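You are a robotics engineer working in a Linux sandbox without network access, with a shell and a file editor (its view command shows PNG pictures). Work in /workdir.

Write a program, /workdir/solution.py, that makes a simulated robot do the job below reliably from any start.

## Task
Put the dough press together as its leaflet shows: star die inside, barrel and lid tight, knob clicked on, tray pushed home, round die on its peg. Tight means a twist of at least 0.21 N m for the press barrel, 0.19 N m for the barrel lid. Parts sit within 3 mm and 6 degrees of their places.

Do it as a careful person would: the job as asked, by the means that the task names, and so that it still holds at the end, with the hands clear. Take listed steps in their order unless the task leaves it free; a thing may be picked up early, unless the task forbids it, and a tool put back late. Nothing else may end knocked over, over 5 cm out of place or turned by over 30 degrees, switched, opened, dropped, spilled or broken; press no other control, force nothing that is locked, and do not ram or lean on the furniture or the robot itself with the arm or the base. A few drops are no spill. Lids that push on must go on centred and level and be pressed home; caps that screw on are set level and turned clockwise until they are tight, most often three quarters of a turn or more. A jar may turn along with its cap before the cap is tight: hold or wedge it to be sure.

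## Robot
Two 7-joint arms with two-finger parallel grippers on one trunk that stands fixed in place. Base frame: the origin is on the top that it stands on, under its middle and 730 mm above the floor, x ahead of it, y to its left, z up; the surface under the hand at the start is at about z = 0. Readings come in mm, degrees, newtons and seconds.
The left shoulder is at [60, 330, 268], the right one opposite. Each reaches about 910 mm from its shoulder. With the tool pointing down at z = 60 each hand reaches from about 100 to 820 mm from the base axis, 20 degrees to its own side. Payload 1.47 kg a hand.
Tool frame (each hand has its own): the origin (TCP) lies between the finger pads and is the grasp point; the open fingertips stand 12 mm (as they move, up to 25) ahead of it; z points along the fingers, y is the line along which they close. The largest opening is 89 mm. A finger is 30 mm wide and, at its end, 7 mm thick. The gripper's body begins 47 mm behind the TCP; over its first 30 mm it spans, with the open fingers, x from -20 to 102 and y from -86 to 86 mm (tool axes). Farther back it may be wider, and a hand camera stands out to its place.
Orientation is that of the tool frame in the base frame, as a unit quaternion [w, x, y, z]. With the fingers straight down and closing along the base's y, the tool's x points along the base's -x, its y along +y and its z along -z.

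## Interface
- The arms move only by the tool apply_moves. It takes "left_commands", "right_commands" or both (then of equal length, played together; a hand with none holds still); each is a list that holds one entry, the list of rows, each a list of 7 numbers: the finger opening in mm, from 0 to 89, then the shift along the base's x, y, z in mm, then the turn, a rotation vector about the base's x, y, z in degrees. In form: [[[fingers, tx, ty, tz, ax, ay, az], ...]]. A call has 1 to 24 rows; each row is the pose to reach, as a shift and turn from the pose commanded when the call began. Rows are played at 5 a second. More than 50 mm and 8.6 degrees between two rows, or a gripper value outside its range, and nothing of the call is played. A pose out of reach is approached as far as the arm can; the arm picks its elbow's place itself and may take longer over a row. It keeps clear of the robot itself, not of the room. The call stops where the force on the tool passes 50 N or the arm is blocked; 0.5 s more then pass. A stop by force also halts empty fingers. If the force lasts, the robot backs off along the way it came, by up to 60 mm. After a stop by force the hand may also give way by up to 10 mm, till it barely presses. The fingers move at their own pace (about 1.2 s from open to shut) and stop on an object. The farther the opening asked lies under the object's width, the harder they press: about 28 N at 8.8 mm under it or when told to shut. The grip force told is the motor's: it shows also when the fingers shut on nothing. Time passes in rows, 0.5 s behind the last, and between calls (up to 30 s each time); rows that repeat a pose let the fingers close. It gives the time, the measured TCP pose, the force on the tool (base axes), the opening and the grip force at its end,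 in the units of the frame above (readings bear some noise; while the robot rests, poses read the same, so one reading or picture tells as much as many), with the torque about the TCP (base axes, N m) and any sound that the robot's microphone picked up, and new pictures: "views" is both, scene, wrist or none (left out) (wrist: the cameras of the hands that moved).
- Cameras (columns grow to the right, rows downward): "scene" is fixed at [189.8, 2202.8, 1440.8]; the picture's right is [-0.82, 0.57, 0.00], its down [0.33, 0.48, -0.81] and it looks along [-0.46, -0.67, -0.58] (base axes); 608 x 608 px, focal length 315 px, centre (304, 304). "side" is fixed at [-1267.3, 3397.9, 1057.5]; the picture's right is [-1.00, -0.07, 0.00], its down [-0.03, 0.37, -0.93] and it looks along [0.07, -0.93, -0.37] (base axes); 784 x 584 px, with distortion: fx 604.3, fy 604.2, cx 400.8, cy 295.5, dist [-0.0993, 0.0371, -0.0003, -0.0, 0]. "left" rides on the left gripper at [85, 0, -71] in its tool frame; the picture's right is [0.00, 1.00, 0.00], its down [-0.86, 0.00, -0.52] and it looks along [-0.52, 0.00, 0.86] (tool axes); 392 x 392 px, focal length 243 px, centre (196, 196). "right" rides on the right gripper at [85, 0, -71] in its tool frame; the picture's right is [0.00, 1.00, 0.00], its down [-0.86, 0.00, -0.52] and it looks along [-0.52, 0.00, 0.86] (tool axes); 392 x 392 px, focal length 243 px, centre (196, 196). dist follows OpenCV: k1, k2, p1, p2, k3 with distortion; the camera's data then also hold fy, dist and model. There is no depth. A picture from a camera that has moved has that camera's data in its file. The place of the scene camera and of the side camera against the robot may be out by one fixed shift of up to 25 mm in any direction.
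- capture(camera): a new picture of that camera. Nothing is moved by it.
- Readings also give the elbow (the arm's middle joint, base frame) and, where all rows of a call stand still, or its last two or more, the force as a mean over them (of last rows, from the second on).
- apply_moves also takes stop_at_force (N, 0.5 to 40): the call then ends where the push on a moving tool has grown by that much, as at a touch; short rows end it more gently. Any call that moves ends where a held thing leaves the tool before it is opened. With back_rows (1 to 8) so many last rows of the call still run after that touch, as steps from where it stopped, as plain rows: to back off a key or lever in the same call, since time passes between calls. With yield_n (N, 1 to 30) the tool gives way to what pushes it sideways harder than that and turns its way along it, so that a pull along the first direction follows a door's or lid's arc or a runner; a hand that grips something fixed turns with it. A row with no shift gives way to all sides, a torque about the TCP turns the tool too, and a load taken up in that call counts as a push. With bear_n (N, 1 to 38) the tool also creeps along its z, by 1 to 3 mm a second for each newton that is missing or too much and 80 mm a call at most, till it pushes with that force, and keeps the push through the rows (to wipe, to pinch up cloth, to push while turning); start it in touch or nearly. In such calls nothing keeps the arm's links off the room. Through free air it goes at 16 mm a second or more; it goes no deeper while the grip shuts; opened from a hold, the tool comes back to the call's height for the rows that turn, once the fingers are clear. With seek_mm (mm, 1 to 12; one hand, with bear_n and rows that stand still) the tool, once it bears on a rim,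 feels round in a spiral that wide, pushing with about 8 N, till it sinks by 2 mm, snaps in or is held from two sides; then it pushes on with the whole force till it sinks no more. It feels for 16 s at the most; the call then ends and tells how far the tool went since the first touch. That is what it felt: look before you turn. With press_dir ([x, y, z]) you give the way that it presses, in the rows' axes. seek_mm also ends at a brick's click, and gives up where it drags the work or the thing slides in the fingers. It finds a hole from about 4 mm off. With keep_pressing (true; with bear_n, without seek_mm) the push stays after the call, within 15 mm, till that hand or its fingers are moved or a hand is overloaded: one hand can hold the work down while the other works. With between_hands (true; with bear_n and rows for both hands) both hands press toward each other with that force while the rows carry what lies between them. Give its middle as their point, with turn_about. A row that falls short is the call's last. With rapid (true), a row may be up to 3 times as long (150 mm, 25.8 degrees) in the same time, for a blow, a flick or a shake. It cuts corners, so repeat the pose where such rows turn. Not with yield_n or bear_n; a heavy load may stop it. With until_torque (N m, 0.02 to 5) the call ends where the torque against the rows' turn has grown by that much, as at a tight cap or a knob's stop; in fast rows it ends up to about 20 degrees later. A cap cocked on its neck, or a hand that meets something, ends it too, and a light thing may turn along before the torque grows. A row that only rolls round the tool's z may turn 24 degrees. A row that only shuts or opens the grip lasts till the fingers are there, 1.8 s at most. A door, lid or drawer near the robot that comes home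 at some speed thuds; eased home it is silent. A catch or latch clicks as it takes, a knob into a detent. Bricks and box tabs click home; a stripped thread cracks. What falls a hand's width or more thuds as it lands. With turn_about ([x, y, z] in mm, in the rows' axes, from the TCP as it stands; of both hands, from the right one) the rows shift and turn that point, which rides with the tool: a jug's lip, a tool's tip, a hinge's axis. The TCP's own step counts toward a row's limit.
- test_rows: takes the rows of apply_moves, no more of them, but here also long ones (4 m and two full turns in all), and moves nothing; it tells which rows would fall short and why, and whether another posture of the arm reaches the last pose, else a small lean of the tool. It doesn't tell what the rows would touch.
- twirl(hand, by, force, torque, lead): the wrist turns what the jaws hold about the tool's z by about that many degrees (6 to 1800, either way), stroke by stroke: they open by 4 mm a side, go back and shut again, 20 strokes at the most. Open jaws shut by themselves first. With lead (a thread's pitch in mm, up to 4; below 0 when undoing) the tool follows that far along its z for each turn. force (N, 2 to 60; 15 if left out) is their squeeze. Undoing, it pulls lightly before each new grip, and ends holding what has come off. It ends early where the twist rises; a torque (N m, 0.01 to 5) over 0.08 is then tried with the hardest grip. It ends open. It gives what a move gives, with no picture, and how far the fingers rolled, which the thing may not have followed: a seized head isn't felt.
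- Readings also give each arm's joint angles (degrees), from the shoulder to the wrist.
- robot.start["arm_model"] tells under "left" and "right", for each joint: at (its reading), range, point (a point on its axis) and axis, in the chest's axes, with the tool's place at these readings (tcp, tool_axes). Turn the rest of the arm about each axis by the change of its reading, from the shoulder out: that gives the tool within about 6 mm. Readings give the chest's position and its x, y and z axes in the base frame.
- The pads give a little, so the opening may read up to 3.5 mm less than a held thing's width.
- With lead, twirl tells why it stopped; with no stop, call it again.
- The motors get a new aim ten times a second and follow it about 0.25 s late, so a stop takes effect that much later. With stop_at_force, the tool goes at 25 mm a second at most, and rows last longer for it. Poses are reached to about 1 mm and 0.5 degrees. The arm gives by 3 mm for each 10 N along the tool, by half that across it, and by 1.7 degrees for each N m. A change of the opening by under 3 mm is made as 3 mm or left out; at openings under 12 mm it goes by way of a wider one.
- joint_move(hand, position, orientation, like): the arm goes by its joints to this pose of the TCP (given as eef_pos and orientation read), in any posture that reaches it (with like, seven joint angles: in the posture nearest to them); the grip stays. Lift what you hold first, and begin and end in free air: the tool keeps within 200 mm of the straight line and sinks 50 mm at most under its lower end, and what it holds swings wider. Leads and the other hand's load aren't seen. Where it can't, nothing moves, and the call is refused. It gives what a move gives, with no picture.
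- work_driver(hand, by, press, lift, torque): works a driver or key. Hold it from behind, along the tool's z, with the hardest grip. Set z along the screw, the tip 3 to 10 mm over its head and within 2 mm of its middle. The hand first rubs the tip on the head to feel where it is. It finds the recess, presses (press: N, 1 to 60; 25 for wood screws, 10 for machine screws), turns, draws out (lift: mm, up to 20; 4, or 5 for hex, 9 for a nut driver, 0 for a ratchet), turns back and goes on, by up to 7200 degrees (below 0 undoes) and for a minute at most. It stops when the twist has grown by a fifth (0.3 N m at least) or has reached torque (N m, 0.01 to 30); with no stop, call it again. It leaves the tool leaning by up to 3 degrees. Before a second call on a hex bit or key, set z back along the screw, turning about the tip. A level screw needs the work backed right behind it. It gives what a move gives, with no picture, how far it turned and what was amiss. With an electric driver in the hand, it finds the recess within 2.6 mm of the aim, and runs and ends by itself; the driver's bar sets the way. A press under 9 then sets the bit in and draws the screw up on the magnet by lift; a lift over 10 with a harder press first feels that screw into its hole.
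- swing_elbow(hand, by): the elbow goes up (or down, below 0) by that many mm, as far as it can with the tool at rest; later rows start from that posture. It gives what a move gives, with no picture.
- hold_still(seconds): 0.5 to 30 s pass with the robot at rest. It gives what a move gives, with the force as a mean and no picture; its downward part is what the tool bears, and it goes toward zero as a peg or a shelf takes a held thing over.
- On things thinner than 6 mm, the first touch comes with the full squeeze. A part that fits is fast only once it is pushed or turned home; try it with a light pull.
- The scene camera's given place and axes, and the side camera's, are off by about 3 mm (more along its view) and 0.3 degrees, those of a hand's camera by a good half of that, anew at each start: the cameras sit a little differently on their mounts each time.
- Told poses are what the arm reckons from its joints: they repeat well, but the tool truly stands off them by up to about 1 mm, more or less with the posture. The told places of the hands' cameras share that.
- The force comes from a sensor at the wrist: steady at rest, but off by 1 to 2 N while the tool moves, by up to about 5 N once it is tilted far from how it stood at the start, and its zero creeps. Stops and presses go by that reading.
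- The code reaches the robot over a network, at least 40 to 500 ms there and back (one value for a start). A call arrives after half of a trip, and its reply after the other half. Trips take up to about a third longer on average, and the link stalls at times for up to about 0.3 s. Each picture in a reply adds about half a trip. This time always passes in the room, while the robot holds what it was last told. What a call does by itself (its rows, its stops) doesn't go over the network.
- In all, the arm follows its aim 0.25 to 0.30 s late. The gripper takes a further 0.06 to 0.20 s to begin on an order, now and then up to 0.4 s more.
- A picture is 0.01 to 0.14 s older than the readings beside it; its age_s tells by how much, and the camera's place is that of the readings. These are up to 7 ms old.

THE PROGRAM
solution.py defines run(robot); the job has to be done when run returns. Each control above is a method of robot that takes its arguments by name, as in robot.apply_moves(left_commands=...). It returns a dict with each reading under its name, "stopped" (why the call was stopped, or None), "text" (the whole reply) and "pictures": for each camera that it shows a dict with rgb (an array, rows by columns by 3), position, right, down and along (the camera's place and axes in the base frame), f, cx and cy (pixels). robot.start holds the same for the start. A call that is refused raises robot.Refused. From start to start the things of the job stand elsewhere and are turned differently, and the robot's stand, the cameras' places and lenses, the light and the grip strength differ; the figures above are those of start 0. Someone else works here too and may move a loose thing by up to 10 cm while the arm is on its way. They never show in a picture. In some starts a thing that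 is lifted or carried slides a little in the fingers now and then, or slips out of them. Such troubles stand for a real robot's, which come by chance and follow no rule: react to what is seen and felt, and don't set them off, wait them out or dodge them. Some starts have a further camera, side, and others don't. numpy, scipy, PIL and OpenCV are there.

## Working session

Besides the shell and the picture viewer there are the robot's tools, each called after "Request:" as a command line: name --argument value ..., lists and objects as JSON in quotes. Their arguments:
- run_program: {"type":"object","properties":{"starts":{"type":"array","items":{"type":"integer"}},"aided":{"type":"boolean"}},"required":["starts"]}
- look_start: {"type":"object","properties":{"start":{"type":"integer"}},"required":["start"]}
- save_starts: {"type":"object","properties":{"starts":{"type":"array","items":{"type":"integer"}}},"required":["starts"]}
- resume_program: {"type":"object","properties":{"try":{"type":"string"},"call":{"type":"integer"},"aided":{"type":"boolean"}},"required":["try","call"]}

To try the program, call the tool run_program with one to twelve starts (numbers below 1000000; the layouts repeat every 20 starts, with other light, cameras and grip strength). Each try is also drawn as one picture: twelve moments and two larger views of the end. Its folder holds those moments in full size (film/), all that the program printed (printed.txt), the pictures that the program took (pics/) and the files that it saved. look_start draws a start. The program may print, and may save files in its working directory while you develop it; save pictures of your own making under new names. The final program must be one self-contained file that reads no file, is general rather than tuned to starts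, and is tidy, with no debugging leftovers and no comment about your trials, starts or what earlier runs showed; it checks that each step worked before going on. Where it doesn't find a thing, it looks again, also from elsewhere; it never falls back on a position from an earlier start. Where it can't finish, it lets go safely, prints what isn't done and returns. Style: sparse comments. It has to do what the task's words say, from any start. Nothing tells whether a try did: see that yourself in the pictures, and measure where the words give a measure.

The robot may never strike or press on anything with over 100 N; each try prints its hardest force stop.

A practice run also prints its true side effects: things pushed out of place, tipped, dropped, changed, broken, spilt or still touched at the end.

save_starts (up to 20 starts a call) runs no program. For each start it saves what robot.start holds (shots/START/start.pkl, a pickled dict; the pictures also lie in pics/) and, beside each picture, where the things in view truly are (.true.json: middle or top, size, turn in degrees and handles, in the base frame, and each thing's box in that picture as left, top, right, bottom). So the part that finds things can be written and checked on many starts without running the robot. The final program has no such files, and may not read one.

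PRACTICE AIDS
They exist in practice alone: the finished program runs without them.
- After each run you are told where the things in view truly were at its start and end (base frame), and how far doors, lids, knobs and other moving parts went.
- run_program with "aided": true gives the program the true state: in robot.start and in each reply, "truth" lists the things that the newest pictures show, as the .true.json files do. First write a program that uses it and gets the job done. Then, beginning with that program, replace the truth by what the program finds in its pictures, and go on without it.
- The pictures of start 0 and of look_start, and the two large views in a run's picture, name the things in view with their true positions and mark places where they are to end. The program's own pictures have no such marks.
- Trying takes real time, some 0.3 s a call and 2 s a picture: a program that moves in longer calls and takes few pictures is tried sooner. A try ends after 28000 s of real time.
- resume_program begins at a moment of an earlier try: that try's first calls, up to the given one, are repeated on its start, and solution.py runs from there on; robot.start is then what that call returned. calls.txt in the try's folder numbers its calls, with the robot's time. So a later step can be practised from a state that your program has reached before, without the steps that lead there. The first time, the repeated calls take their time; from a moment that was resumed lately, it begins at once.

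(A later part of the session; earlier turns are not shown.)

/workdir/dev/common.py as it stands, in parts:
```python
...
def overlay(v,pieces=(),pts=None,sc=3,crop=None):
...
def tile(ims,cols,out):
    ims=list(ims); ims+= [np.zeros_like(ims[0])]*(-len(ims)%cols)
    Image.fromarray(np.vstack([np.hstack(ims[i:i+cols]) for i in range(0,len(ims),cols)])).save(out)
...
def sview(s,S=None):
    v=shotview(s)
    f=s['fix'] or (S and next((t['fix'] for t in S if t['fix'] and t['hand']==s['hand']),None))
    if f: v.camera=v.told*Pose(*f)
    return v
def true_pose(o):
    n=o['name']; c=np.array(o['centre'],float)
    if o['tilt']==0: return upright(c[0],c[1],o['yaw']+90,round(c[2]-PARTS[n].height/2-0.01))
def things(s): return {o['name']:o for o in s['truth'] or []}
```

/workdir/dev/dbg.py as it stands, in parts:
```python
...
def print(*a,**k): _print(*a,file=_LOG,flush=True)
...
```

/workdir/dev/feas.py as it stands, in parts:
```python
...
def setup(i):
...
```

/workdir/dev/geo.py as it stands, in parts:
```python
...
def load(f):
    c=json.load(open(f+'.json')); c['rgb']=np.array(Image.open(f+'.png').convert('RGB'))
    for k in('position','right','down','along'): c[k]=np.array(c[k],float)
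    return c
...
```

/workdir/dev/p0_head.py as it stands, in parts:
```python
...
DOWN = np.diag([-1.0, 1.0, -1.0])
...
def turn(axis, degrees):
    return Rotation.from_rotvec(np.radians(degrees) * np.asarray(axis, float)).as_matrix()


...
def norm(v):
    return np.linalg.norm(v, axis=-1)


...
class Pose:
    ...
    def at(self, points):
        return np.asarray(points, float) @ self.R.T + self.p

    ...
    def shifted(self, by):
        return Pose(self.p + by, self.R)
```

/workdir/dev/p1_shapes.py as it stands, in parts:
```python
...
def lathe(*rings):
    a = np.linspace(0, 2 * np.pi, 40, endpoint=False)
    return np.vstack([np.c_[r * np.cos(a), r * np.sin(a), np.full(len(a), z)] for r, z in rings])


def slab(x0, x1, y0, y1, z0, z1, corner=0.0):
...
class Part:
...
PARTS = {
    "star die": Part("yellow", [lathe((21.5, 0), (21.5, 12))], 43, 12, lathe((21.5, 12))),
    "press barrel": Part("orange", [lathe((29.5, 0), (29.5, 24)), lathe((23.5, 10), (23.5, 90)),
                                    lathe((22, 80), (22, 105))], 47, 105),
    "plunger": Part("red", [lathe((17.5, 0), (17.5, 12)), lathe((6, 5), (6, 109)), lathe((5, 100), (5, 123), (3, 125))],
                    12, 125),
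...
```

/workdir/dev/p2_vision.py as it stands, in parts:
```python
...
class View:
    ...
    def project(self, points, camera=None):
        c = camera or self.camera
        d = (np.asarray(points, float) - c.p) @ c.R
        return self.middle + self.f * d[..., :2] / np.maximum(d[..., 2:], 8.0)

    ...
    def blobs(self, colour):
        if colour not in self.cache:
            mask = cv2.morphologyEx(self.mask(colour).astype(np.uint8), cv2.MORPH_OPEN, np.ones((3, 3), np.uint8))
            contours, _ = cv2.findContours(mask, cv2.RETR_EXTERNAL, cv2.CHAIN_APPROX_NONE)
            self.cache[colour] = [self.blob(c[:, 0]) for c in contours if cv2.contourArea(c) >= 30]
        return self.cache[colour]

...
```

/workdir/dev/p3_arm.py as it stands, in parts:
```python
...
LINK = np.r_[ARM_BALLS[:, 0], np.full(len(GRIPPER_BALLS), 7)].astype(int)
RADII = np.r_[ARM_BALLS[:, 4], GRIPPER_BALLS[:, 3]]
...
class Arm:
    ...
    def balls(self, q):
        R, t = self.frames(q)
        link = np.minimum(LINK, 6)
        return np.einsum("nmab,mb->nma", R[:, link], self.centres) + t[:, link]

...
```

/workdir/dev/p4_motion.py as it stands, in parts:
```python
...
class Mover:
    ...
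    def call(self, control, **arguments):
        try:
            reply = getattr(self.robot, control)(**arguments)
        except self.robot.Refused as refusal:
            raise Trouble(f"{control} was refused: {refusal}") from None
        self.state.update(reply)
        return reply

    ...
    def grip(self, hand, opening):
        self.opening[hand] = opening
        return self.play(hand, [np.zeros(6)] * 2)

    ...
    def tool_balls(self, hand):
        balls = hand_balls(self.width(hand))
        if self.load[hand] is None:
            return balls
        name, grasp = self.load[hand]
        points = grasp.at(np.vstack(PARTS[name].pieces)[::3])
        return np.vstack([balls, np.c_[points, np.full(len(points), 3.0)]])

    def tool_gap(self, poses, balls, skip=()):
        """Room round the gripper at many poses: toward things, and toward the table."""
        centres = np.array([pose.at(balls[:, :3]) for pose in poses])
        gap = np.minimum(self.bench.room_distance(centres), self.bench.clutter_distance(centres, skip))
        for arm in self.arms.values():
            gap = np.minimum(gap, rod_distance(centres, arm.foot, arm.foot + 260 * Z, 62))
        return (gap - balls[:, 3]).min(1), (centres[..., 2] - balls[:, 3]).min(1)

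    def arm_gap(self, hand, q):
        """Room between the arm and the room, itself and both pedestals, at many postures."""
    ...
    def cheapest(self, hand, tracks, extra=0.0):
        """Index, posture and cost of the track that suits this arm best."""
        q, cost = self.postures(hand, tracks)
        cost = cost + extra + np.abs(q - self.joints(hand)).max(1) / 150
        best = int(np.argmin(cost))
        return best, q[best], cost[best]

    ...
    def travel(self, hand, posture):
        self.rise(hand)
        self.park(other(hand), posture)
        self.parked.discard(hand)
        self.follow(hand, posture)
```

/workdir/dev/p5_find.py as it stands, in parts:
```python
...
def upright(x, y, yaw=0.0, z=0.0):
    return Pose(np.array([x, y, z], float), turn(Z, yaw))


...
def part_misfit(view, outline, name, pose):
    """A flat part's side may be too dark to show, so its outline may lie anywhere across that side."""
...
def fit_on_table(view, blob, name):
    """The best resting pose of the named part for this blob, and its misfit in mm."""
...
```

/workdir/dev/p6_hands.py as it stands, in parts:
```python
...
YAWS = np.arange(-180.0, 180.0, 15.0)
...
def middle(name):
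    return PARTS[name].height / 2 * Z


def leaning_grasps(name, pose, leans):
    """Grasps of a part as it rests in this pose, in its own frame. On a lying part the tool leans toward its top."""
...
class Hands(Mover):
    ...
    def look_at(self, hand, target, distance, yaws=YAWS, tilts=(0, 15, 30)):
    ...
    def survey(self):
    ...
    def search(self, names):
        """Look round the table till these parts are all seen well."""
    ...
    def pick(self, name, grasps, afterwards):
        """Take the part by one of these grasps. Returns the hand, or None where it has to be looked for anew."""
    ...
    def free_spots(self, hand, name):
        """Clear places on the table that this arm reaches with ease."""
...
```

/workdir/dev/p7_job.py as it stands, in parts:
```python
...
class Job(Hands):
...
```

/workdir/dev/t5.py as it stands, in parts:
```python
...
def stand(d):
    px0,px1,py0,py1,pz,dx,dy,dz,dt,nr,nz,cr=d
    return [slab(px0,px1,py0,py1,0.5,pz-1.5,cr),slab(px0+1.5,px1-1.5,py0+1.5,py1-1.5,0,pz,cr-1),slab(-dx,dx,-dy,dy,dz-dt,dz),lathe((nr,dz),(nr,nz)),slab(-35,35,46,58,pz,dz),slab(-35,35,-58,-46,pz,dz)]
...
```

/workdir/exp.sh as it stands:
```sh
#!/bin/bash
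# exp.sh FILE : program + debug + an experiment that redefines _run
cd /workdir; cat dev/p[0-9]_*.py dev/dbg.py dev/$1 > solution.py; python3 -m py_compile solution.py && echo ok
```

View /workdir/v/a.png

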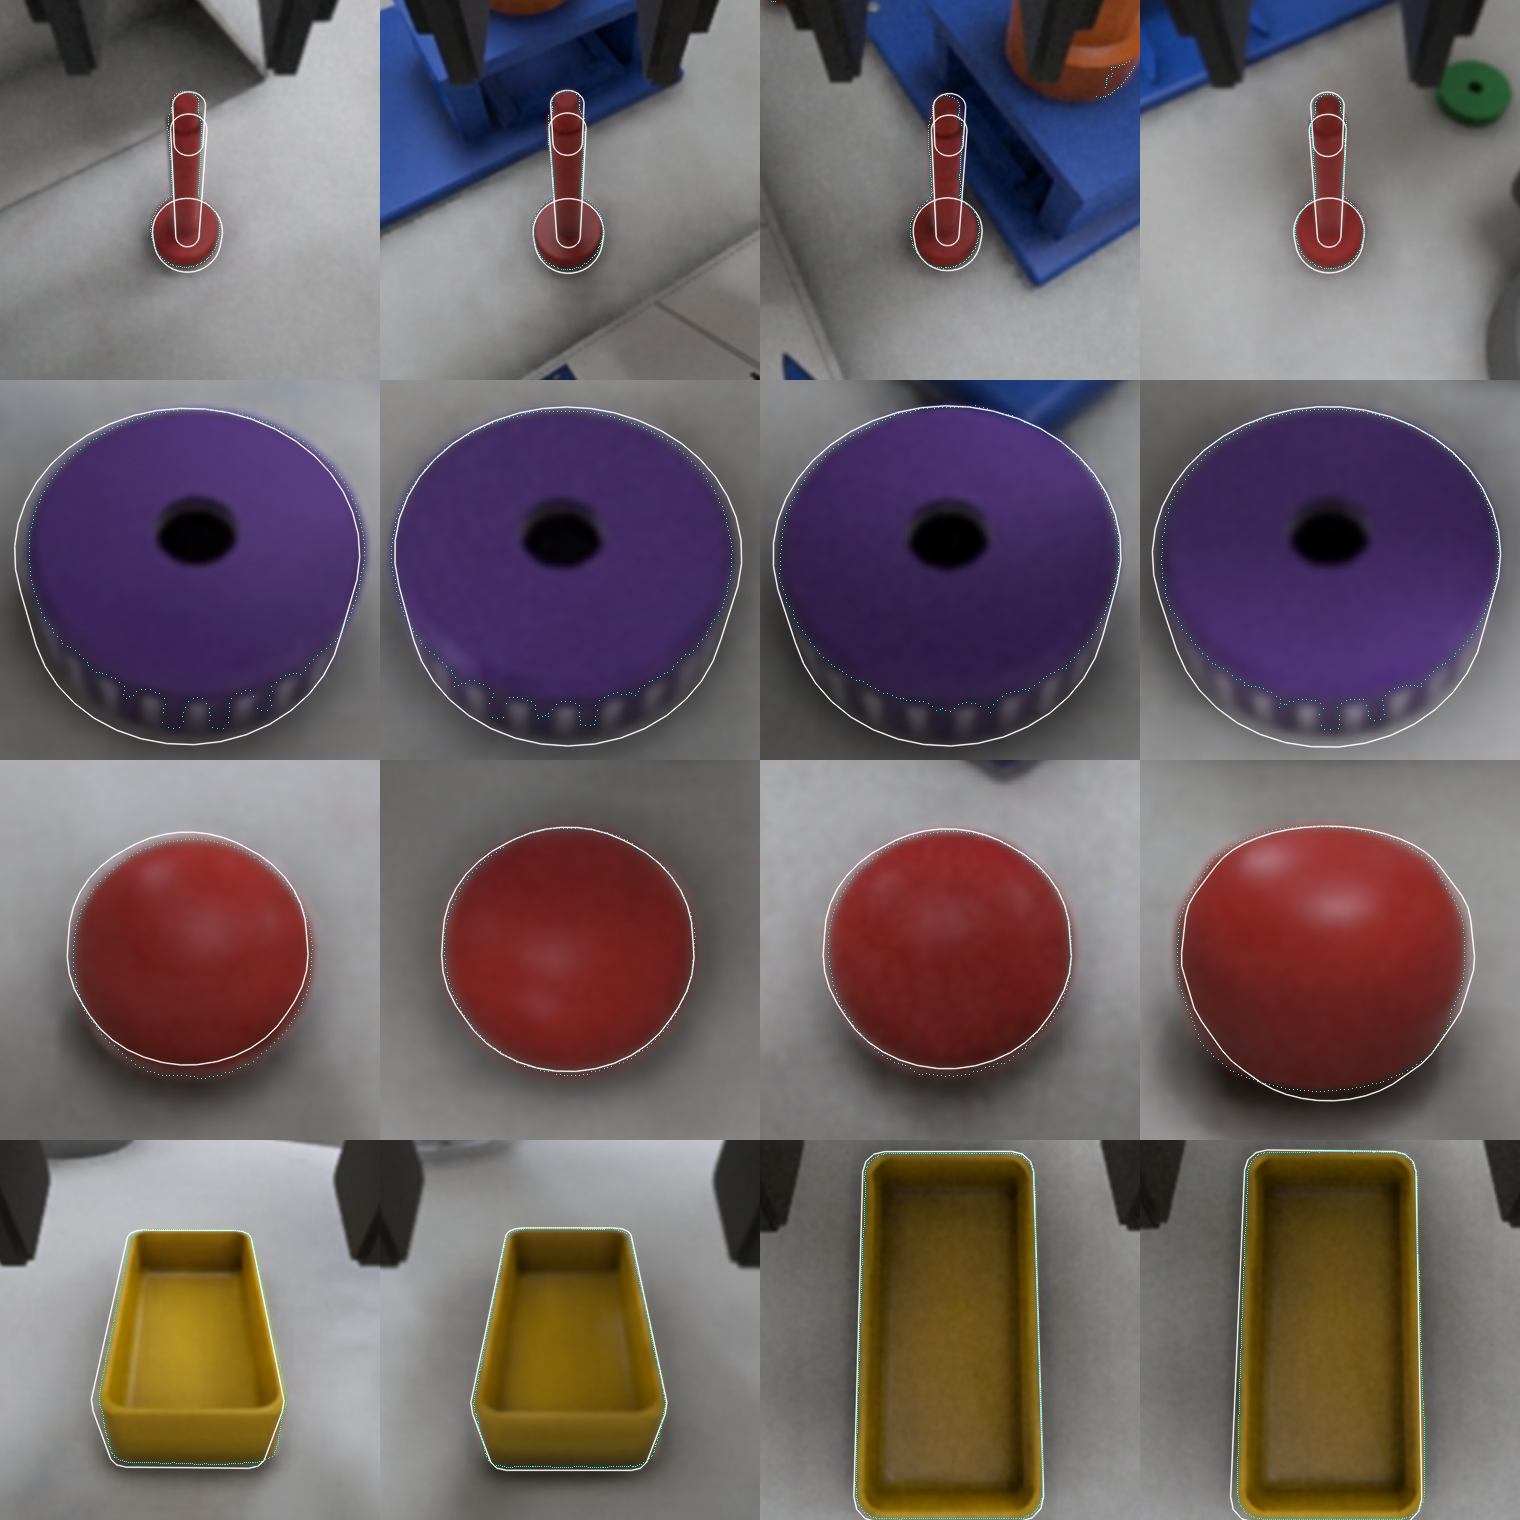

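```bash
cd /workdir; cat > dev/refit.py <<'E'
exec(open('/workdir/dev/common.py').read())
from scipy.sparse import lil_matrix
D=pickle.load(open('/workdir/dev/data.pkl','rb'))
M={'star die':([21.5,21.5,12],lambda a:Part('yellow',[lathe((a[0],0),(a[1],a[2]))],43,12,lathe((a[1],a[2])))),
 'round die':([21.5,21.5,12],lambda a:Part('green',[lathe((a[0],0),(a[1],a[2]))],43,12,lathe((a[1],a[2])))),
 'plunger':([17.5,17.5,12,6,109,5,125,0],lambda a:Part('red',[lathe((a[0],a[7]),(a[1],a[2])),lathe((a[3],5),(a[3],a[4])),lathe((a[5],100),(a[5],a[6]-2),(a[5]-2,a[6]))],12,125)),
 'barrel lid':([28,28,26.8,20,27],lambda a:Part('purple',[lathe((a[0],0),(a[1],a[3]-1.5),(a[2],a[3]))],56,20,lathe((a[4],a[3])))),
 'palm knob':([12,17,19.7,20.6,19.7,16.3,10,30],lambda a:Part('red',[lathe((a[0],0),(a[1],4),(a[2],10),(a[3],15),(a[4],20),(a[5],25),(a[6],a[7]-1.5),(3,a[7]))],41,30)),
 'catch tray':([57.5,28,7,55,25.5,26],lambda a:Part('yellow',[np.vstack([slab(-a[0],a[0],-a[1],a[1],a[5]-1,a[5],a[2]),slab(-a[3],a[3],-a[4],a[4],0,1,a[2])])],56,26,slab(-a[0],a[0],-a[1],a[1],a[5],a[5],a[2]))),
 'press barrel':([29.5,0,24,23.5,90,22,105],lambda a:Part('orange',[lathe((a[0],a[1]),(a[0],a[2])),lathe((a[3],10),(a[3],a[4])),lathe((a[5],80),(a[5],a[6]))],47,105))}
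for n in sys.argv[1:]:
    n=[k for k in M if n in k][0]; data=[]
    for s in D:
        o=things(s).get(n)
        if not o or s['load'] or o['foot_top_z'][0]>1 or not s['fix']: continue
        if o['tilt']==0: P=true_pose(o); rest=upright
        elif n=='press barrel' and o['tilt']==95: P=None
        else: continue
        c=np.array(o['centre']); d=norm(c-s['position'])
        if d>330 or 'still_there' not in s['tag']: continue
        v=sview(s); px=v.project(c); b=[b for b in v.blobs(PARTS[n].colour) if norm(b.centre-px)<np.sqrt(b.area) and b.hidden<0.2]
        if not b: continue
        b=max(b,key=lambda b:b.area); F,e=fit_on_table(v,b,n)
        if e>2: continue
        if P is None: P=F.shifted((c-F.at(middle(n)))*[1,1,0])
        data.append((v,b.outline[::max(1,len(b.outline)//70)],P,b,Pose(*s['pose']),d))
    data=data[::max(1,len(data)//45)]
    def errs():
        E=np.array([np.r_[(fit_on_table(v,b,n)[0].at(middle(n))-P.at(middle(n)))@T.R[:,:2],d] for v,o,P,b,T,d in data]); near=E[:,2]<np.median(E[:,2])
        return f'near {E[near].mean(0)} sd {E[near].std(0)[:2]} far {E[~near].mean(0)} sd {E[~near].std(0)[:2]}'
    print(n,len(data),'before',errs())
    a0,mk=M[n]; a0=np.array(a0,float); K=len(a0)
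    def res(x):
        PARTS[n]=mk(x[:K]); r=[(x[:K]-a0)*0.5]
        for (v,o,P,b,T,d),u in zip(data,x[K:].reshape(-1,3)):
            m=P.at(middle(n)); Q=Pose(m+[u[0],u[1],0],turn(Z,u[2]))*P.shifted(-m)
            r+=[part_misfit(v,o,n,Q)-0.2,u*4]
        return np.concatenate(r)
    x=np.r_[a0,np.zeros(3*len(data))]; sp=lil_matrix((len(res(x)),len(x))); sp[:,:K]=1; i=K
    for k,t in enumerate(data): sp[i:i+len(t[1])+3,K+3*k:K+3*k+3]=1; i+=len(t[1])+3
    f=least_squares(res,x,jac_sparsity=sp,loss='soft_l1',f_scale=0.7,max_nfev=25); res(f.x)
    print('  ',f.x[:K],'after',errs(),flush=True)
E
python3 dev/refit.py star round plunger lid & python3 dev/refit.py knob tray "press barrel"; wait
```

```text
star die 41 before near [  0.97   0.11 171.18] sd [0.64 0.46] far [  0.51  -0.04 254.39] sd [0.65 0.56]
   [20.67 21.28 11.02] after near [  0.05   0.13 171.18] sd [0.58 0.45] far [ -0.14  -0.02 254.39] sd [0.64 0.51]
palm knob 57 before near [  0.51   0.12 177.65] sd [0.71 0.72] far [  0.12   0.12 264.12] sd [0.75 1.01]
   [12.   17.98 19.69 20.13 19.45 16.56  9.98 29.82] after near [ -0.05   0.11 177.65] sd [0.7 0.6] far [ -0.24   0.1  264.12] sd [0.74 0.71]
round die 77 before near [  0.39   0.19 206.75] sd [0.95 0.6 ] far [  1.06  -0.35 283.19] sd [1.05 1.47]
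   [20.32 21.17 10.6 ] after near [ -0.56   0.18 206.75] sd [0.72 0.46] far [ -0.02  -0.13 283.19] sd [0.8  0.68]
catch tray 56 before near [  0.75  -0.14 183.99] sd [1.1  0.57] far [  0.68  -0.06 258.97] sd [1.39 1.35]
   [57.29 27.83  7.52 55.17 27.62 24.69] after near [ -0.31  -0.14 183.99] sd [0.66 0.56] far [ -0.12  -0.17 258.97] sd [0.69 0.83]
plunger 40 before near [ -1.69   0.14 195.21] sd [0.53 0.6 ] far [ -1.55   0.34 210.26] sd [0.57 0.67]
   [ 16.7   17.01  15.58   5.54 111.96   3.94 125.27   3.67] after near [ -0.05   0.14 195.21] sd [0.55 0.6 ] far [  0.1    0.16 210.26] sd [0.64 0.63]
barrel lid 65 before near [  0.77  -0.03 197.35] sd [0.82 0.84] far [ -1.33   0.22 267.84] sd [1.26 1.07]
   [26.14 27.85 27.42 18.27 25.04] after near [ -0.68   0.05 197.35] sd [0.69 0.74] far [ -0.39  -0.04 267.84] sd [0.37 0.51]
press barrel 61 before near [ -0.7   -0.   184.39] sd [0.92 0.45] far [ -0.07  -0.43 251.13] sd [0.68 0.57]
   [ 29.4    0.52  24.13  22.81  84.57  21.98 103.83] after near [ -0.67   0.01 184.39] sd [0.99 0.44] far [ -0.33  -0.43 251.13] sd [0.53 0.57]
```

```bash
cd /workdir; cat > dev/x2.py <<'E'

def _run(robot):
    job=Job(robot); job.survey(); rng=np.random.default_rng(int(job.bench.stand.p[0]*1000)%9973)
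    for n in ['barrel lid','palm knob','catch tray','star die','plunger','round die','press barrel']:
      try:
        for rep in range(2 if n in('barrel lid','palm knob','catch tray') else 1):
            job.search({n})
            if n not in job.bench.parts: break
            hand=job.pick(n,leaning_grasps(n,job.bench.parts[n],(0,12,-12,22,-22)),lambda h,g:0)
            if not hand: continue
            spot=job.free_spots(hand,n)[0]
            lean=rng.uniform(70,110)
            poses=[Pose(spot+Z*z,turn(Z,y)@turn(Y,lean)@DOWN) for y in YAWS for z in (190,)]
            th,tb=job.tool_gap(poses,job.tool_balls(hand))
            _,q,c=job.cheapest(hand,[[p] for p in poses],100*(th<25))
            job.travel(hand,q); job.grip(hand,89); job.load[hand]=None
            job.call('hold_still',seconds=2.0)
            v=job.look_at(hand,spot,450); o=TRUTH[n]; print('DROPPED',n,lean,spot,o)
            c=np.array(o['centre'],float); job.bench.parts[n]=upright(c[0],c[1])
            for yaw in (0,120,240):
                job.look_at(hand,c,240,yaw+np.array([-40,-20,0,20,40]),(0,15))
            if TRUTH[n]['tilt']!=0: job.fitted.add(n); break
            del job.bench.parts[n]; job.lost_at[n]=hand,c
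      except Trouble as e: print('TROUBLE',n,e)
E
./exp.sh x2.py
```

```text
ok
```

Request:
run_program --starts '[22,24,26,27,39]' --aided true

```text
start 22: the program ran to its end; ended at 404 s after 265 calls; force stops 0; side effects: none; picture: runs/012_start22/film.png
truly, at the start (base frame, mm): star die middle [215.0, 63.0, 6.0], turned -129.0 degrees; plunger middle [467.0, 272.0, 63.0], turned 31.0 degrees; catch tray middle [206.0, 205.0, 13.0], turned -65.0 degrees; round die middle [456.0, -203.0, 6.0], turned -140.0 degrees; press barrel middle [226.0, -77.0, 27.0], turned -98.0 degrees; barrel lid middle [364.0, 199.0, 10.0], turned -157.0 degrees; palm knob middle [289.0, -326.0, 15.0], turned 155.0 degrees; dough press leaflet middle [613.0, -34.0, 133.0], turned -89.0 degrees
truly, at the end (base frame, mm): star die middle [103.0, 49.0, 6.0], turned 108.0 degrees; plunger middle [467.0, 272.0, 63.0], turned 31.0 degrees; catch tray middle [271.0, -503.0, 28.0], turned 90.0 degrees; round die middle [456.0, 348.0, 6.0], turned 38.0 degrees; press barrel middle [-16.0, -215.0, 27.0], turned -140.0 degrees; barrel lid middle [485.0, -281.0, 10.0], turned -97.0 degrees; palm knob middle [258.0, -452.0, 10.0], turned 178.0 degrees; dough press leaflet middle [613.0, -34.0, 133.0], turned -89.0 degrees

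start 24: the program ran to its end; ended at 418 s after 234 calls; force stops 0; side effects: none; picture: runs/012_start24/film.png
truly, at the start (base frame, mm): star die middle [419.0, 213.0, 6.0], turned 40.0 degrees; plunger middle [481.0, -8.0, 63.0], turned 49.0 degrees; catch tray middle [200.0, 274.0, 13.0], turned 147.0 degrees; round die middle [488.0, -160.0, 6.0], turned 86.0 degrees; press barrel middle [349.0, -278.0, 27.0], turned 178.0 degrees; barrel lid middle [242.0, -133.0, 10.0], turned -85.0 degrees; dough press leaflet middle [624.0, 10.0, 133.0], turned -90.0 degrees
truly, at the end (base frame, mm): star die middle [418.0, 211.0, 6.0], turned 40.0 degrees; plunger middle [483.0, 331.0, 11.0], turned -177.0 degrees; catch tray middle [200.0, 274.0, 13.0], turned 147.0 degrees; press barrel middle [287.0, 376.0, 27.0], turned -144.0 degrees; barrel lid middle [453.0, 219.0, 17.0], turned 158.0 degrees; dye pot middle [360.0, 520.0, 29.0], turned -90.0 degrees; pot lid middle [260.0, 520.0, 11.0], turned -90.0 degrees; caddy handle middle [460.0, 530.0, 67.0], turned -90.0 degrees; dye pot middle [360.0, 620.0, 29.0], turned -90.0 degrees; pot lid middle [260.0, 620.0, 11.0], turned -90.0 degrees

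start 26: the program ran to its end; ended at 396 s after 293 calls; force stops 0; side effects: none; picture: runs/012_start26/film.png
truly, at the start (base frame, mm): star die middle [356.0, 218.0, 6.0], turned 54.0 degrees; plunger middle [467.0, 50.0, 63.0], turned -32.0 degrees; catch tray middle [535.0, 373.0, 13.0], turned 110.0 degrees; round die middle [299.0, -194.0, 6.0], turned -34.0 degrees; press barrel middle [398.0, -329.0, 27.0], turned 29.0 degrees; barrel lid middle [377.0, 382.0, 10.0], turned 69.0 degrees; palm knob middle [365.0, -118.0, 15.0], turned 38.0 degrees; dough press leaflet middle [621.0, 62.0, 133.0], turned -88.0 degrees
truly, at the end (base frame, mm): star die middle [356.0, 219.0, 6.0], turned 42.0 degrees; plunger middle [171.0, 70.0, 11.0], turned 86.0 degrees; catch tray middle [540.0, 450.0, 13.0], turned -65.0 degrees; round die middle [418.0, 439.0, 6.0], turned 106.0 degrees; press barrel middle [378.0, -393.0, 27.0], turned 165.0 degrees; barrel lid middle [204.0, -96.0, 10.0], turned -135.0 degrees

start 27: the program ran to its end; ended at 474 s after 289 calls; force stops 0; side effects: none; picture: runs/012_start27/film.png
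truly, at the start (base frame, mm): star die middle [470.0, 263.0, 6.0], turned -170.0 degrees; plunger middle [483.0, 128.0, 63.0], turned 11.0 degrees; catch tray middle [227.0, 237.0, 13.0], turned -81.0 degrees; round die middle [287.0, -186.0, 6.0], turned 134.0 degrees; press barrel middle [411.0, -242.0, 27.0], turned 126.0 degrees; barrel lid middle [214.0, 51.0, 10.0], turned 8.0 degrees; palm knob middle [480.0, -125.0, 15.0], turned -79.0 degrees; dough press leaflet middle [624.0, 10.0, 133.0], turned -90.0 degrees; caddy handle middle [460.0, 530.0, 67.0], turned -90.0 degrees; dye pot middle [360.0, 520.0, 29.0], turned -90.0 degrees
truly, at the end (base frame, mm): star die middle [443.0, 263.0, 6.0], turned -173.0 degrees; plunger middle [430.0, 418.0, 11.0], turned 93.0 degrees; catch tray middle [480.0, -367.0, 13.0], turned 180.0 degrees; press barrel middle [489.0, -190.0, 27.0], turned 159.0 degrees; barrel lid middle [101.0, 88.0, 10.0], turned 3.0 degrees; dough press leaflet middle [624.0, 10.0, 133.0], turned -90.0 degrees

start 39: the program ran to its end; ended at 452 s after 289 calls; force stops 0; side effects: none; picture: runs/012_start39/film.png
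truly, at the start (base frame, mm): star die middle [231.0, 28.0, 6.0], turned -93.0 degrees; plunger middle [475.0, -40.0, 63.0], turned 179.0 degrees; catch tray middle [298.0, 234.0, 13.0], turned 29.0 degrees; press barrel middle [425.0, -199.0, 27.0], turned 40.0 degrees; barrel lid middle [482.0, 299.0, 10.0], turned 162.0 degrees; palm knob middle [365.0, -338.0, 15.0], turned 42.0 degrees; dough press leaflet middle [608.0, 29.0, 133.0], turned -91.0 degrees
truly, at the end (base frame, mm):
```

```bash
cd /workdir; grep -hE "DROPPED|TROUBLE|Error" runs/012*/log.txt | sed -E "s/\{'name': '[a-z ]*', //; s/'size': \[[^]]*\], //; s/([0-9]\.[0-9])[0-9]+/\1/g; s/'//g" | sort
```

```text
DROPPED barrel lid 70.6 [ 440. -360.    0.] centre: [441.0, -443.0, 10.0], yaw: 20.0, tilt: 0, foot_top_z: [0.0, 20.0]}
DROPPED barrel lid 78.3 [440. 360.   0.] centre: [424.0, 394.0, 10.0], yaw: -166.0, tilt: 180, foot_top_z: [0.0, 20.0]}
DROPPED barrel lid 79.7 [ 440. -360.    0.] centre: [485.0, -281.0, 10.0], yaw: -97.0, tilt: 180, foot_top_z: [0.0, 20.0]}
DROPPED barrel lid 80.6 [160. -80.   0.] centre: [203.0, -95.0, 10.0], yaw: -136.0, tilt: 180, foot_top_z: [0.0, 20.0]}
DROPPED barrel lid 87.5 [160.  80.   0.] centre: [101.0, 88.0, 10.0], yaw: 3.0, tilt: 0, foot_top_z: [0.0, 20.0]}
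DROPPED barrel lid 96.5 [440. 360.   0.] centre: [453.0, 219.0, 17.0], yaw: 158.0, tilt: 15, foot_top_z: [-3.0, 36.0]}
DROPPED catch tray 104.6 [440. 400.   0.] centre: [428.0, 336.0, 13.0], yaw: -38.0, tilt: 0, foot_top_z: [0.0, 26.0]}
DROPPED catch tray 106.9 [ 480. -360.    0.] centre: [607.0, -323.0, 13.0], yaw: -137.0, tilt: 180, foot_top_z: [0.0, 26.0]}
DROPPED catch tray 82.7 [440. 400.   0.] centre: [540.0, 450.0, 13.0], yaw: -65.0, tilt: 0, foot_top_z: [0.0, 26.0]}
DROPPED catch tray 86.4 [ 400. -400.    0.] centre: [271.0, -503.0, 28.0], yaw: 90.0, tilt: 90, foot_top_z: [0.0, 56.0]}
DROPPED catch tray 95.3 [ 480. -400.    0.] centre: [480.0, -367.0, 13.0], yaw: 180.0, tilt: 180, foot_top_z: [0.0, 26.0]}
DROPPED palm knob 74.3 [160. -80.   0.] centre: [186.0, -88.0, 10.0], yaw: 123.0, tilt: 180, foot_top_z: [-4.0, 25.0]}
DROPPED palm knob 76.8 [160. -80.   0.] centre: [183.0, -86.0, 10.0], yaw: -103.0, tilt: 180, foot_top_z: [-4.0, 25.0]}
DROPPED plunger 101.8 [480. 400.   0.] centre: [430.0, 418.0, 11.0], yaw: 93.0, tilt: 96, foot_top_z: [-17.0, 40.0]}
DROPPED plunger 70.8 [160.  80.   0.] centre: [171.0, 70.0, 11.0], yaw: 86.0, tilt: 96, foot_top_z: [-19.0, 42.0]}
DROPPED plunger 83.4 [480. 360.   0.] centre: [483.0, 331.0, 11.0], yaw: -177.0, tilt: 96, foot_top_z: [-17.0, 39.0]}
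DROPPED plunger 97.2 [ 440. -400.    0.] centre: [438.0, -367.0, 11.0], yaw: -175.0, tilt: 96, foot_top_z: [-20.0, 42.0]}
DROPPED press barrel 106.3 [ 360. -240.    0.] centre: [489.0, -190.0, 27.0], yaw: 159.0, tilt: 95, foot_top_z: [-14.0, 67.0]}
DROPPED press barrel 109.7 [360. 320.   0.] centre: [287.0, 376.0, 27.0], yaw: -144.0, tilt: 95, foot_top_z: [-19.0, 74.0]}
DROPPED press barrel 75.8 [ 440. -280.    0.] centre: [378.0, -393.0, 27.0], yaw: 165.0, tilt: 95, foot_top_z: [-15.0, 70.0]}
DROPPED press barrel 84.0 [160. -80.   0.] centre: [-16.0, -215.0, 27.0], yaw: -140.0, tilt: 95, foot_top_z: [-20.0, 74.0]}
DROPPED press barrel 97.4 [ 360. -240.    0.] centre: [504.0, -295.0, 27.0], yaw: 91.0, tilt: 95, foot_top_z: [-14.0, 68.0]}
DROPPED round die 73.5 [440. 400.   0.] centre: [418.0, 439.0, 6.0], yaw: 106.0, tilt: 0, foot_top_z: [0.0, 12.0]}
DROPPED round die 77.2 [160. -80.   0.] centre: [142.0, -91.0, 6.0], yaw: 29.0, tilt: 0, foot_top_z: [0.0, 12.0]}
DROPPED round die 80.0 [440. 320.   0.] centre: [456.0, 348.0, 6.0], yaw: 38.0, tilt: 180, foot_top_z: [0.0, 12.0]}
DROPPED round die 80.9 [160.  80.   0.] centre: [134.0, 76.0, 6.0], yaw: 19.0, tilt: 180, foot_top_z: [0.0, 12.0]}
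DROPPED round die 99.7 [200.  40.   0.] centre: [72.0, -21.0, 6.0], yaw: -89.0, tilt: 180, foot_top_z: [0.0, 12.0]}
DROPPED star die 105.6 [160.  80.   0.] centre: [103.0, 49.0, 6.0], yaw: 108.0, tilt: 0, foot_top_z: [0.0, 12.0]}
DROPPED star die 106.1 [160.  80.   0.] centre: [108.0, 56.0, 6.0], yaw: -96.0, tilt: 0, foot_top_z: [0.0, 12.0]}
DROPPED star die 84.3 [440. 360.   0.] centre: [443.0, 263.0, 6.0], yaw: -173.0, tilt: 0, foot_top_z: [0.0, 12.0]}
TROUBLE barrel lid no clear way for the left arm
TROUBLE catch tray no way to take the catch tray
TROUBLE palm knob joint_move was refused: it found no way there; nothing moved
TROUBLE palm knob the right arm was stopped: stopped (right hand): the arm was blocked; the commanded pose is now the measured one
TROUBLE palm knob the right arm was stopped: stopped (right hand): the held thing left the tool; the commanded pose is now the measured one
TROUBLE star die the right hand was stopped: stopped in row 5 (right hand): the held thing left the tool; the commanded pose is now the measured one
```

```bash
cd /workdir; grep -hB3 -E "was blocked; |REFUSED" runs/012*/log.txt | sed -E 's/ M\[[^]]*\]//' | cut -c1-200 | grep -v TROUBLE; cat > /tmp/a.py <<'E'
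exec(open('/workdir/dev/common.py').read())
D=[]
for d in sorted(glob.glob('/workdir/runs/012*')):
    S=pickle.load(open(d+'/shots.pkl','rb'))
    for k,s in enumerate(S): s['run']=d.split('/')[-1]; s['k']=k; s['fix']=s['fix'] or next((t['fix'] for t in S if t['fix'] and t['hand']==s['hand']),None); D.append(s)
pickle.dump(D,open('/workdir/dev/drops.pkl','wb'))
ims=[]
for n,tl,m in [('barrel lid',180,6),('barrel lid',15,2),('palm knob',180,4),('catch tray',180,5),('catch tray',90,3)]:
    c=[s for s in D if things(s).get(n,{}).get('tilt')==tl and norm(np.array(things(s)[n]['centre'])-s['position'])<265]
    for s in c[::max(1,len(c)//m)][:m]:
        v=sview(s); pts=np.vstack([b.outline for b in v.blobs(PARTS[n].colour)]+[[[0,0]]])
        ims.append(overlay(v,[],pts,sc=2 if n in('plunger','catch tray') else 4,crop=(v.project(things(s)[n]['centre']),300)))
tile(ims,5,'/workdir/v/a.png')
E
python3 /tmp/a.py
```

```text
130 shot27 right look<seen_in_hand<pick<_run HELD palm knob off(tool) [-0.7 -0.5 -0.3] tilt 0 vs 0
131 t195.0 r line<go<rise<pick<_run  p[ 293.1 -327.4  184.1] tilt22.1 F[-0.2 -0.2 -0.4] w41.5/27.2 q[20, -30, -25, 149, -2, 78, -150]
132 t196.8 r follow<travel<_run  p[ 293.  -327.7  284.7] tilt22.0 F[-0.1 -0.1 -0.1] w41.5/27.1 q[25, -35, -25, 135, -2, 96, -144] like-err0
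133 t198.3 r follow<travel<_run  p[ 294.4 -333.6  272. ] tilt17.6 F[-0.1 -0.1 -0.4] w41.5/26.7 q[25, -42, -27, 141, -4, 90, -134] like-err130 !! the right forearm leant on something, up to 32 N | stop
--
88 t122.0 l line<go<rise<pick<_run  p[ 364.2 -117.6  179.8] tilt0.1 F[ 0.2 -0.2  0. ] w41.6/28.3 q[56, 16, 0, 105, 0, 59, 146]
89 t123.5 l follow<travel<_run  p[ 363.7 -117.6  279.7] tilt0.2 F[ 0.1 -0.3  0.1] w41.6/27.6 q[56, 12, 0, 93, 0, 75, 146] like-err0
90 t127.1 l follow<travel<_run  p[227.6 -15.4 200. ] tilt45.3 F[ 0.1 -0.4 -0.2] w41.6/28.1 q[32, 23, 28, 98, 6, 104, 2] like-err0
REFUSED follow<travel<_run joint_move was refused: it found no way there; nothing movedTraceback (most recent call last):
  File "/tmp/a.py", line 13, in <module>
    tile(ims,5,'/workdir/v/a.png')
    ~~~~^^^^^^^^^^^^^^^^^^^^^^^^^^
  File "<string>", line 26, in tile
    return _nx.concatenate(arrs, 1, dtype=dtype, casting=casting)
           ~~~~~~~~~~~~~~~^^^^^^^^^^^^^^^^^^^^^^^^^^^^^^^^^^^^^^^
ValueError: all the input array dimensions except for the concatenation axis must match exactly, but along dimension 0, the array at index 0 has size 300 and the array at index 1 has size 0
```

View /workdir/v/a.png

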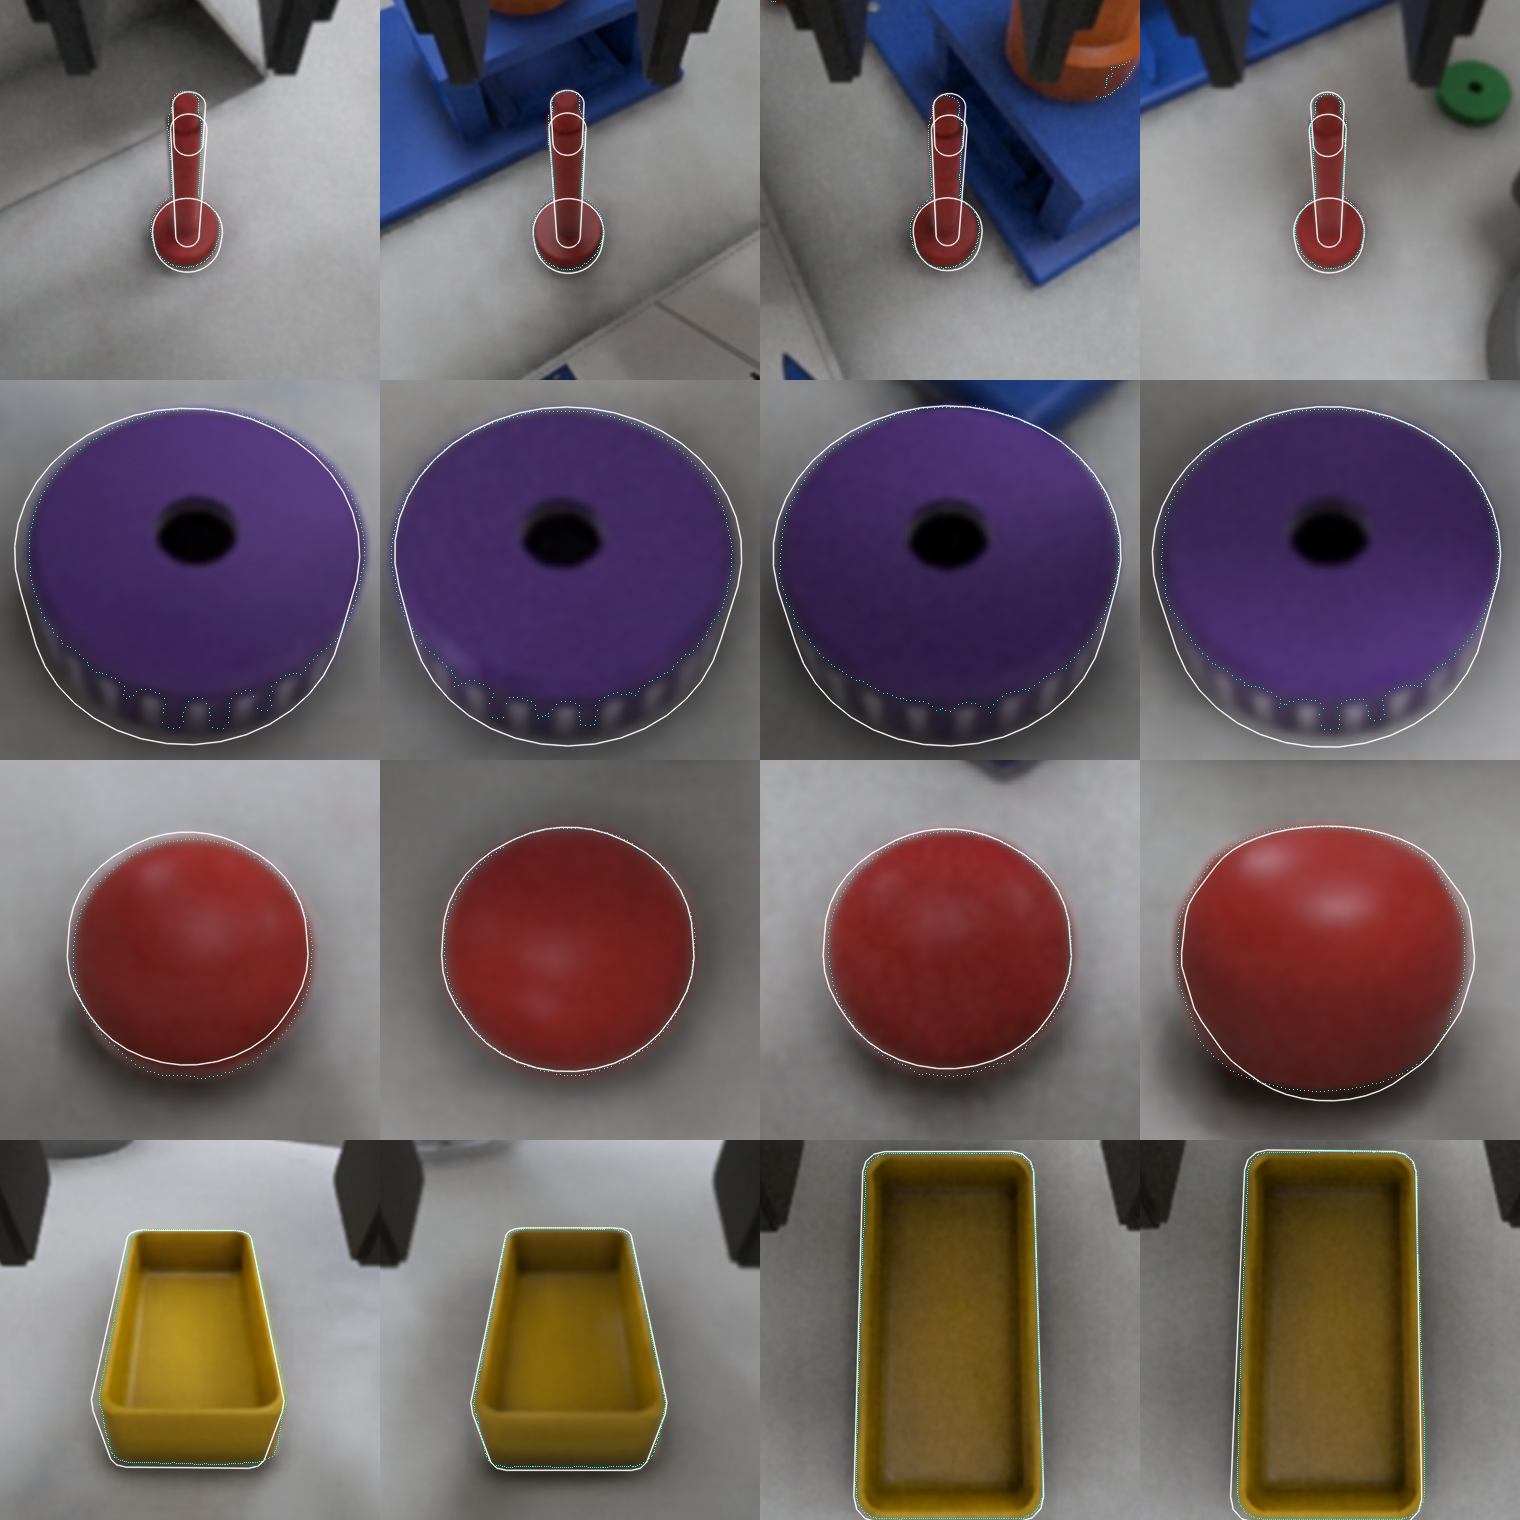

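```bash
cd /workdir; grep -h "leant" runs/0*/log.txt | cut -c1-500; grep -l "leant" runs/0*/log.txt; grep -E "^13[0-4]" runs/012_start22/calls.txt | cut -c1-300; cat > /tmp/b.py <<'E'
exec(open('/workdir/dev/feas.py').read().split("if __name__")[0])
j=setup(2); q=np.array([[25,-42,-27,141,-4,90,-134.]]); c=j.arms['right'].balls(q)[0]
for k in range(len(c)): print(LINK[k],c[k].round(),RADII[k])
print(j.arm_gap('right',q))
E
python3 /tmp/b.py | tail -24; sed -i 's/norm(np.array(things(s)\[n\]\[.centre.\])-s\[.position.\])<265\]/norm(np.array(things(s)[n]["centre"])-s["position"])<265 and (np.array(things(s)[n]["centre"])-s["position"])@s["along"]>215]/' /tmp/a.py; python3 /tmp/a.py
```

```text
133 t198.3 r follow<travel<_run  p[ 294.4 -333.6  272. ] tilt17.6 F[-0.1 -0.1 -0.4] M[0.03, -0.01, 0.0] w41.5/26.7 q[25, -42, -27, 141, -4, 90, -134] like-err130 !! the right forearm leant on something, up to 32 N | stopped (right hand): the arm was blocked; the commanded pose is now the measured one
134 t200.1 r grip<pick<_run  p[ 294.5 -333.6  272.1] tilt17.6 F[-0.1 -0.3 -0.2] M[0.06, -0.02, 0.0] w73.6/0.0 q[25, -42, -27, 141, -4, 90, -134] !! the right forearm leant on something, up to 15 N | heard: thud
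135 t202.2 l follow<park<travel<pick<_run  p[238.  377.9 480.1] tilt0.3 F[ 0.4  0.3 -0.2] M[-0.04, 0.07, 0.0] w88.8/0.1 q[-18, -45, 1, 110, 1, 115, -122] like-err3 !! the right forearm leant on something, up to 9 N
136 t204.8 r follow<travel<pick<_run  p[401.1 -92.3 300.3] tilt13.7 F[0.  0.3 0.4] M[-0.03, -0.02, 0.01] w73.6/0.1 q[45, -2, -13, 105, 5, 89, -138] like-err0 !! the right forearm leant on something, up to 17 N
runs/012_start22/log.txt
130 192.5 s capture
131 195.0 s apply_moves
132 196.8 s joint_move
133 198.3 s joint_move
134 200.1 s apply_moves
2 [ -77. -405.  521.] 56.0
3 [ -71. -491.  495.] 48.0
3 [ -16. -501.  507.] 38.0
3 [  28. -489.  527.] 38.0
3 [  19. -431.  573.] 46.0
3 [  58. -425.  565.] 47.0
3 [ 101. -419.  556.] 46.0
4 [ 150. -412.  546.] 44.0
4 [ 192. -440.  529.] 40.0
4 [ 233. -469.  513.] 36.0
4 [ 281. -462.  503.] 40.0
5 [ 274. -394.  519.] 42.0
5 [ 313. -389.  510.] 48.0
5 [ 350. -386.  513.] 44.0
5 [ 339. -375.  465.] 42.0
5 [ 329. -367.  427.] 40.0
7 [ 293. -332.  275.] 42.0
7 [ 336. -305.  323.] 40.0
7 [ 272. -382.  321.] 40.0
7 [ 312. -351.  356.] 55.0
7 [ 326. -363.  412.] 48.0
7 [ 245. -295.  378.] 28.0
7 [ 348. -380.  349.] 27.0
[8.54]
```

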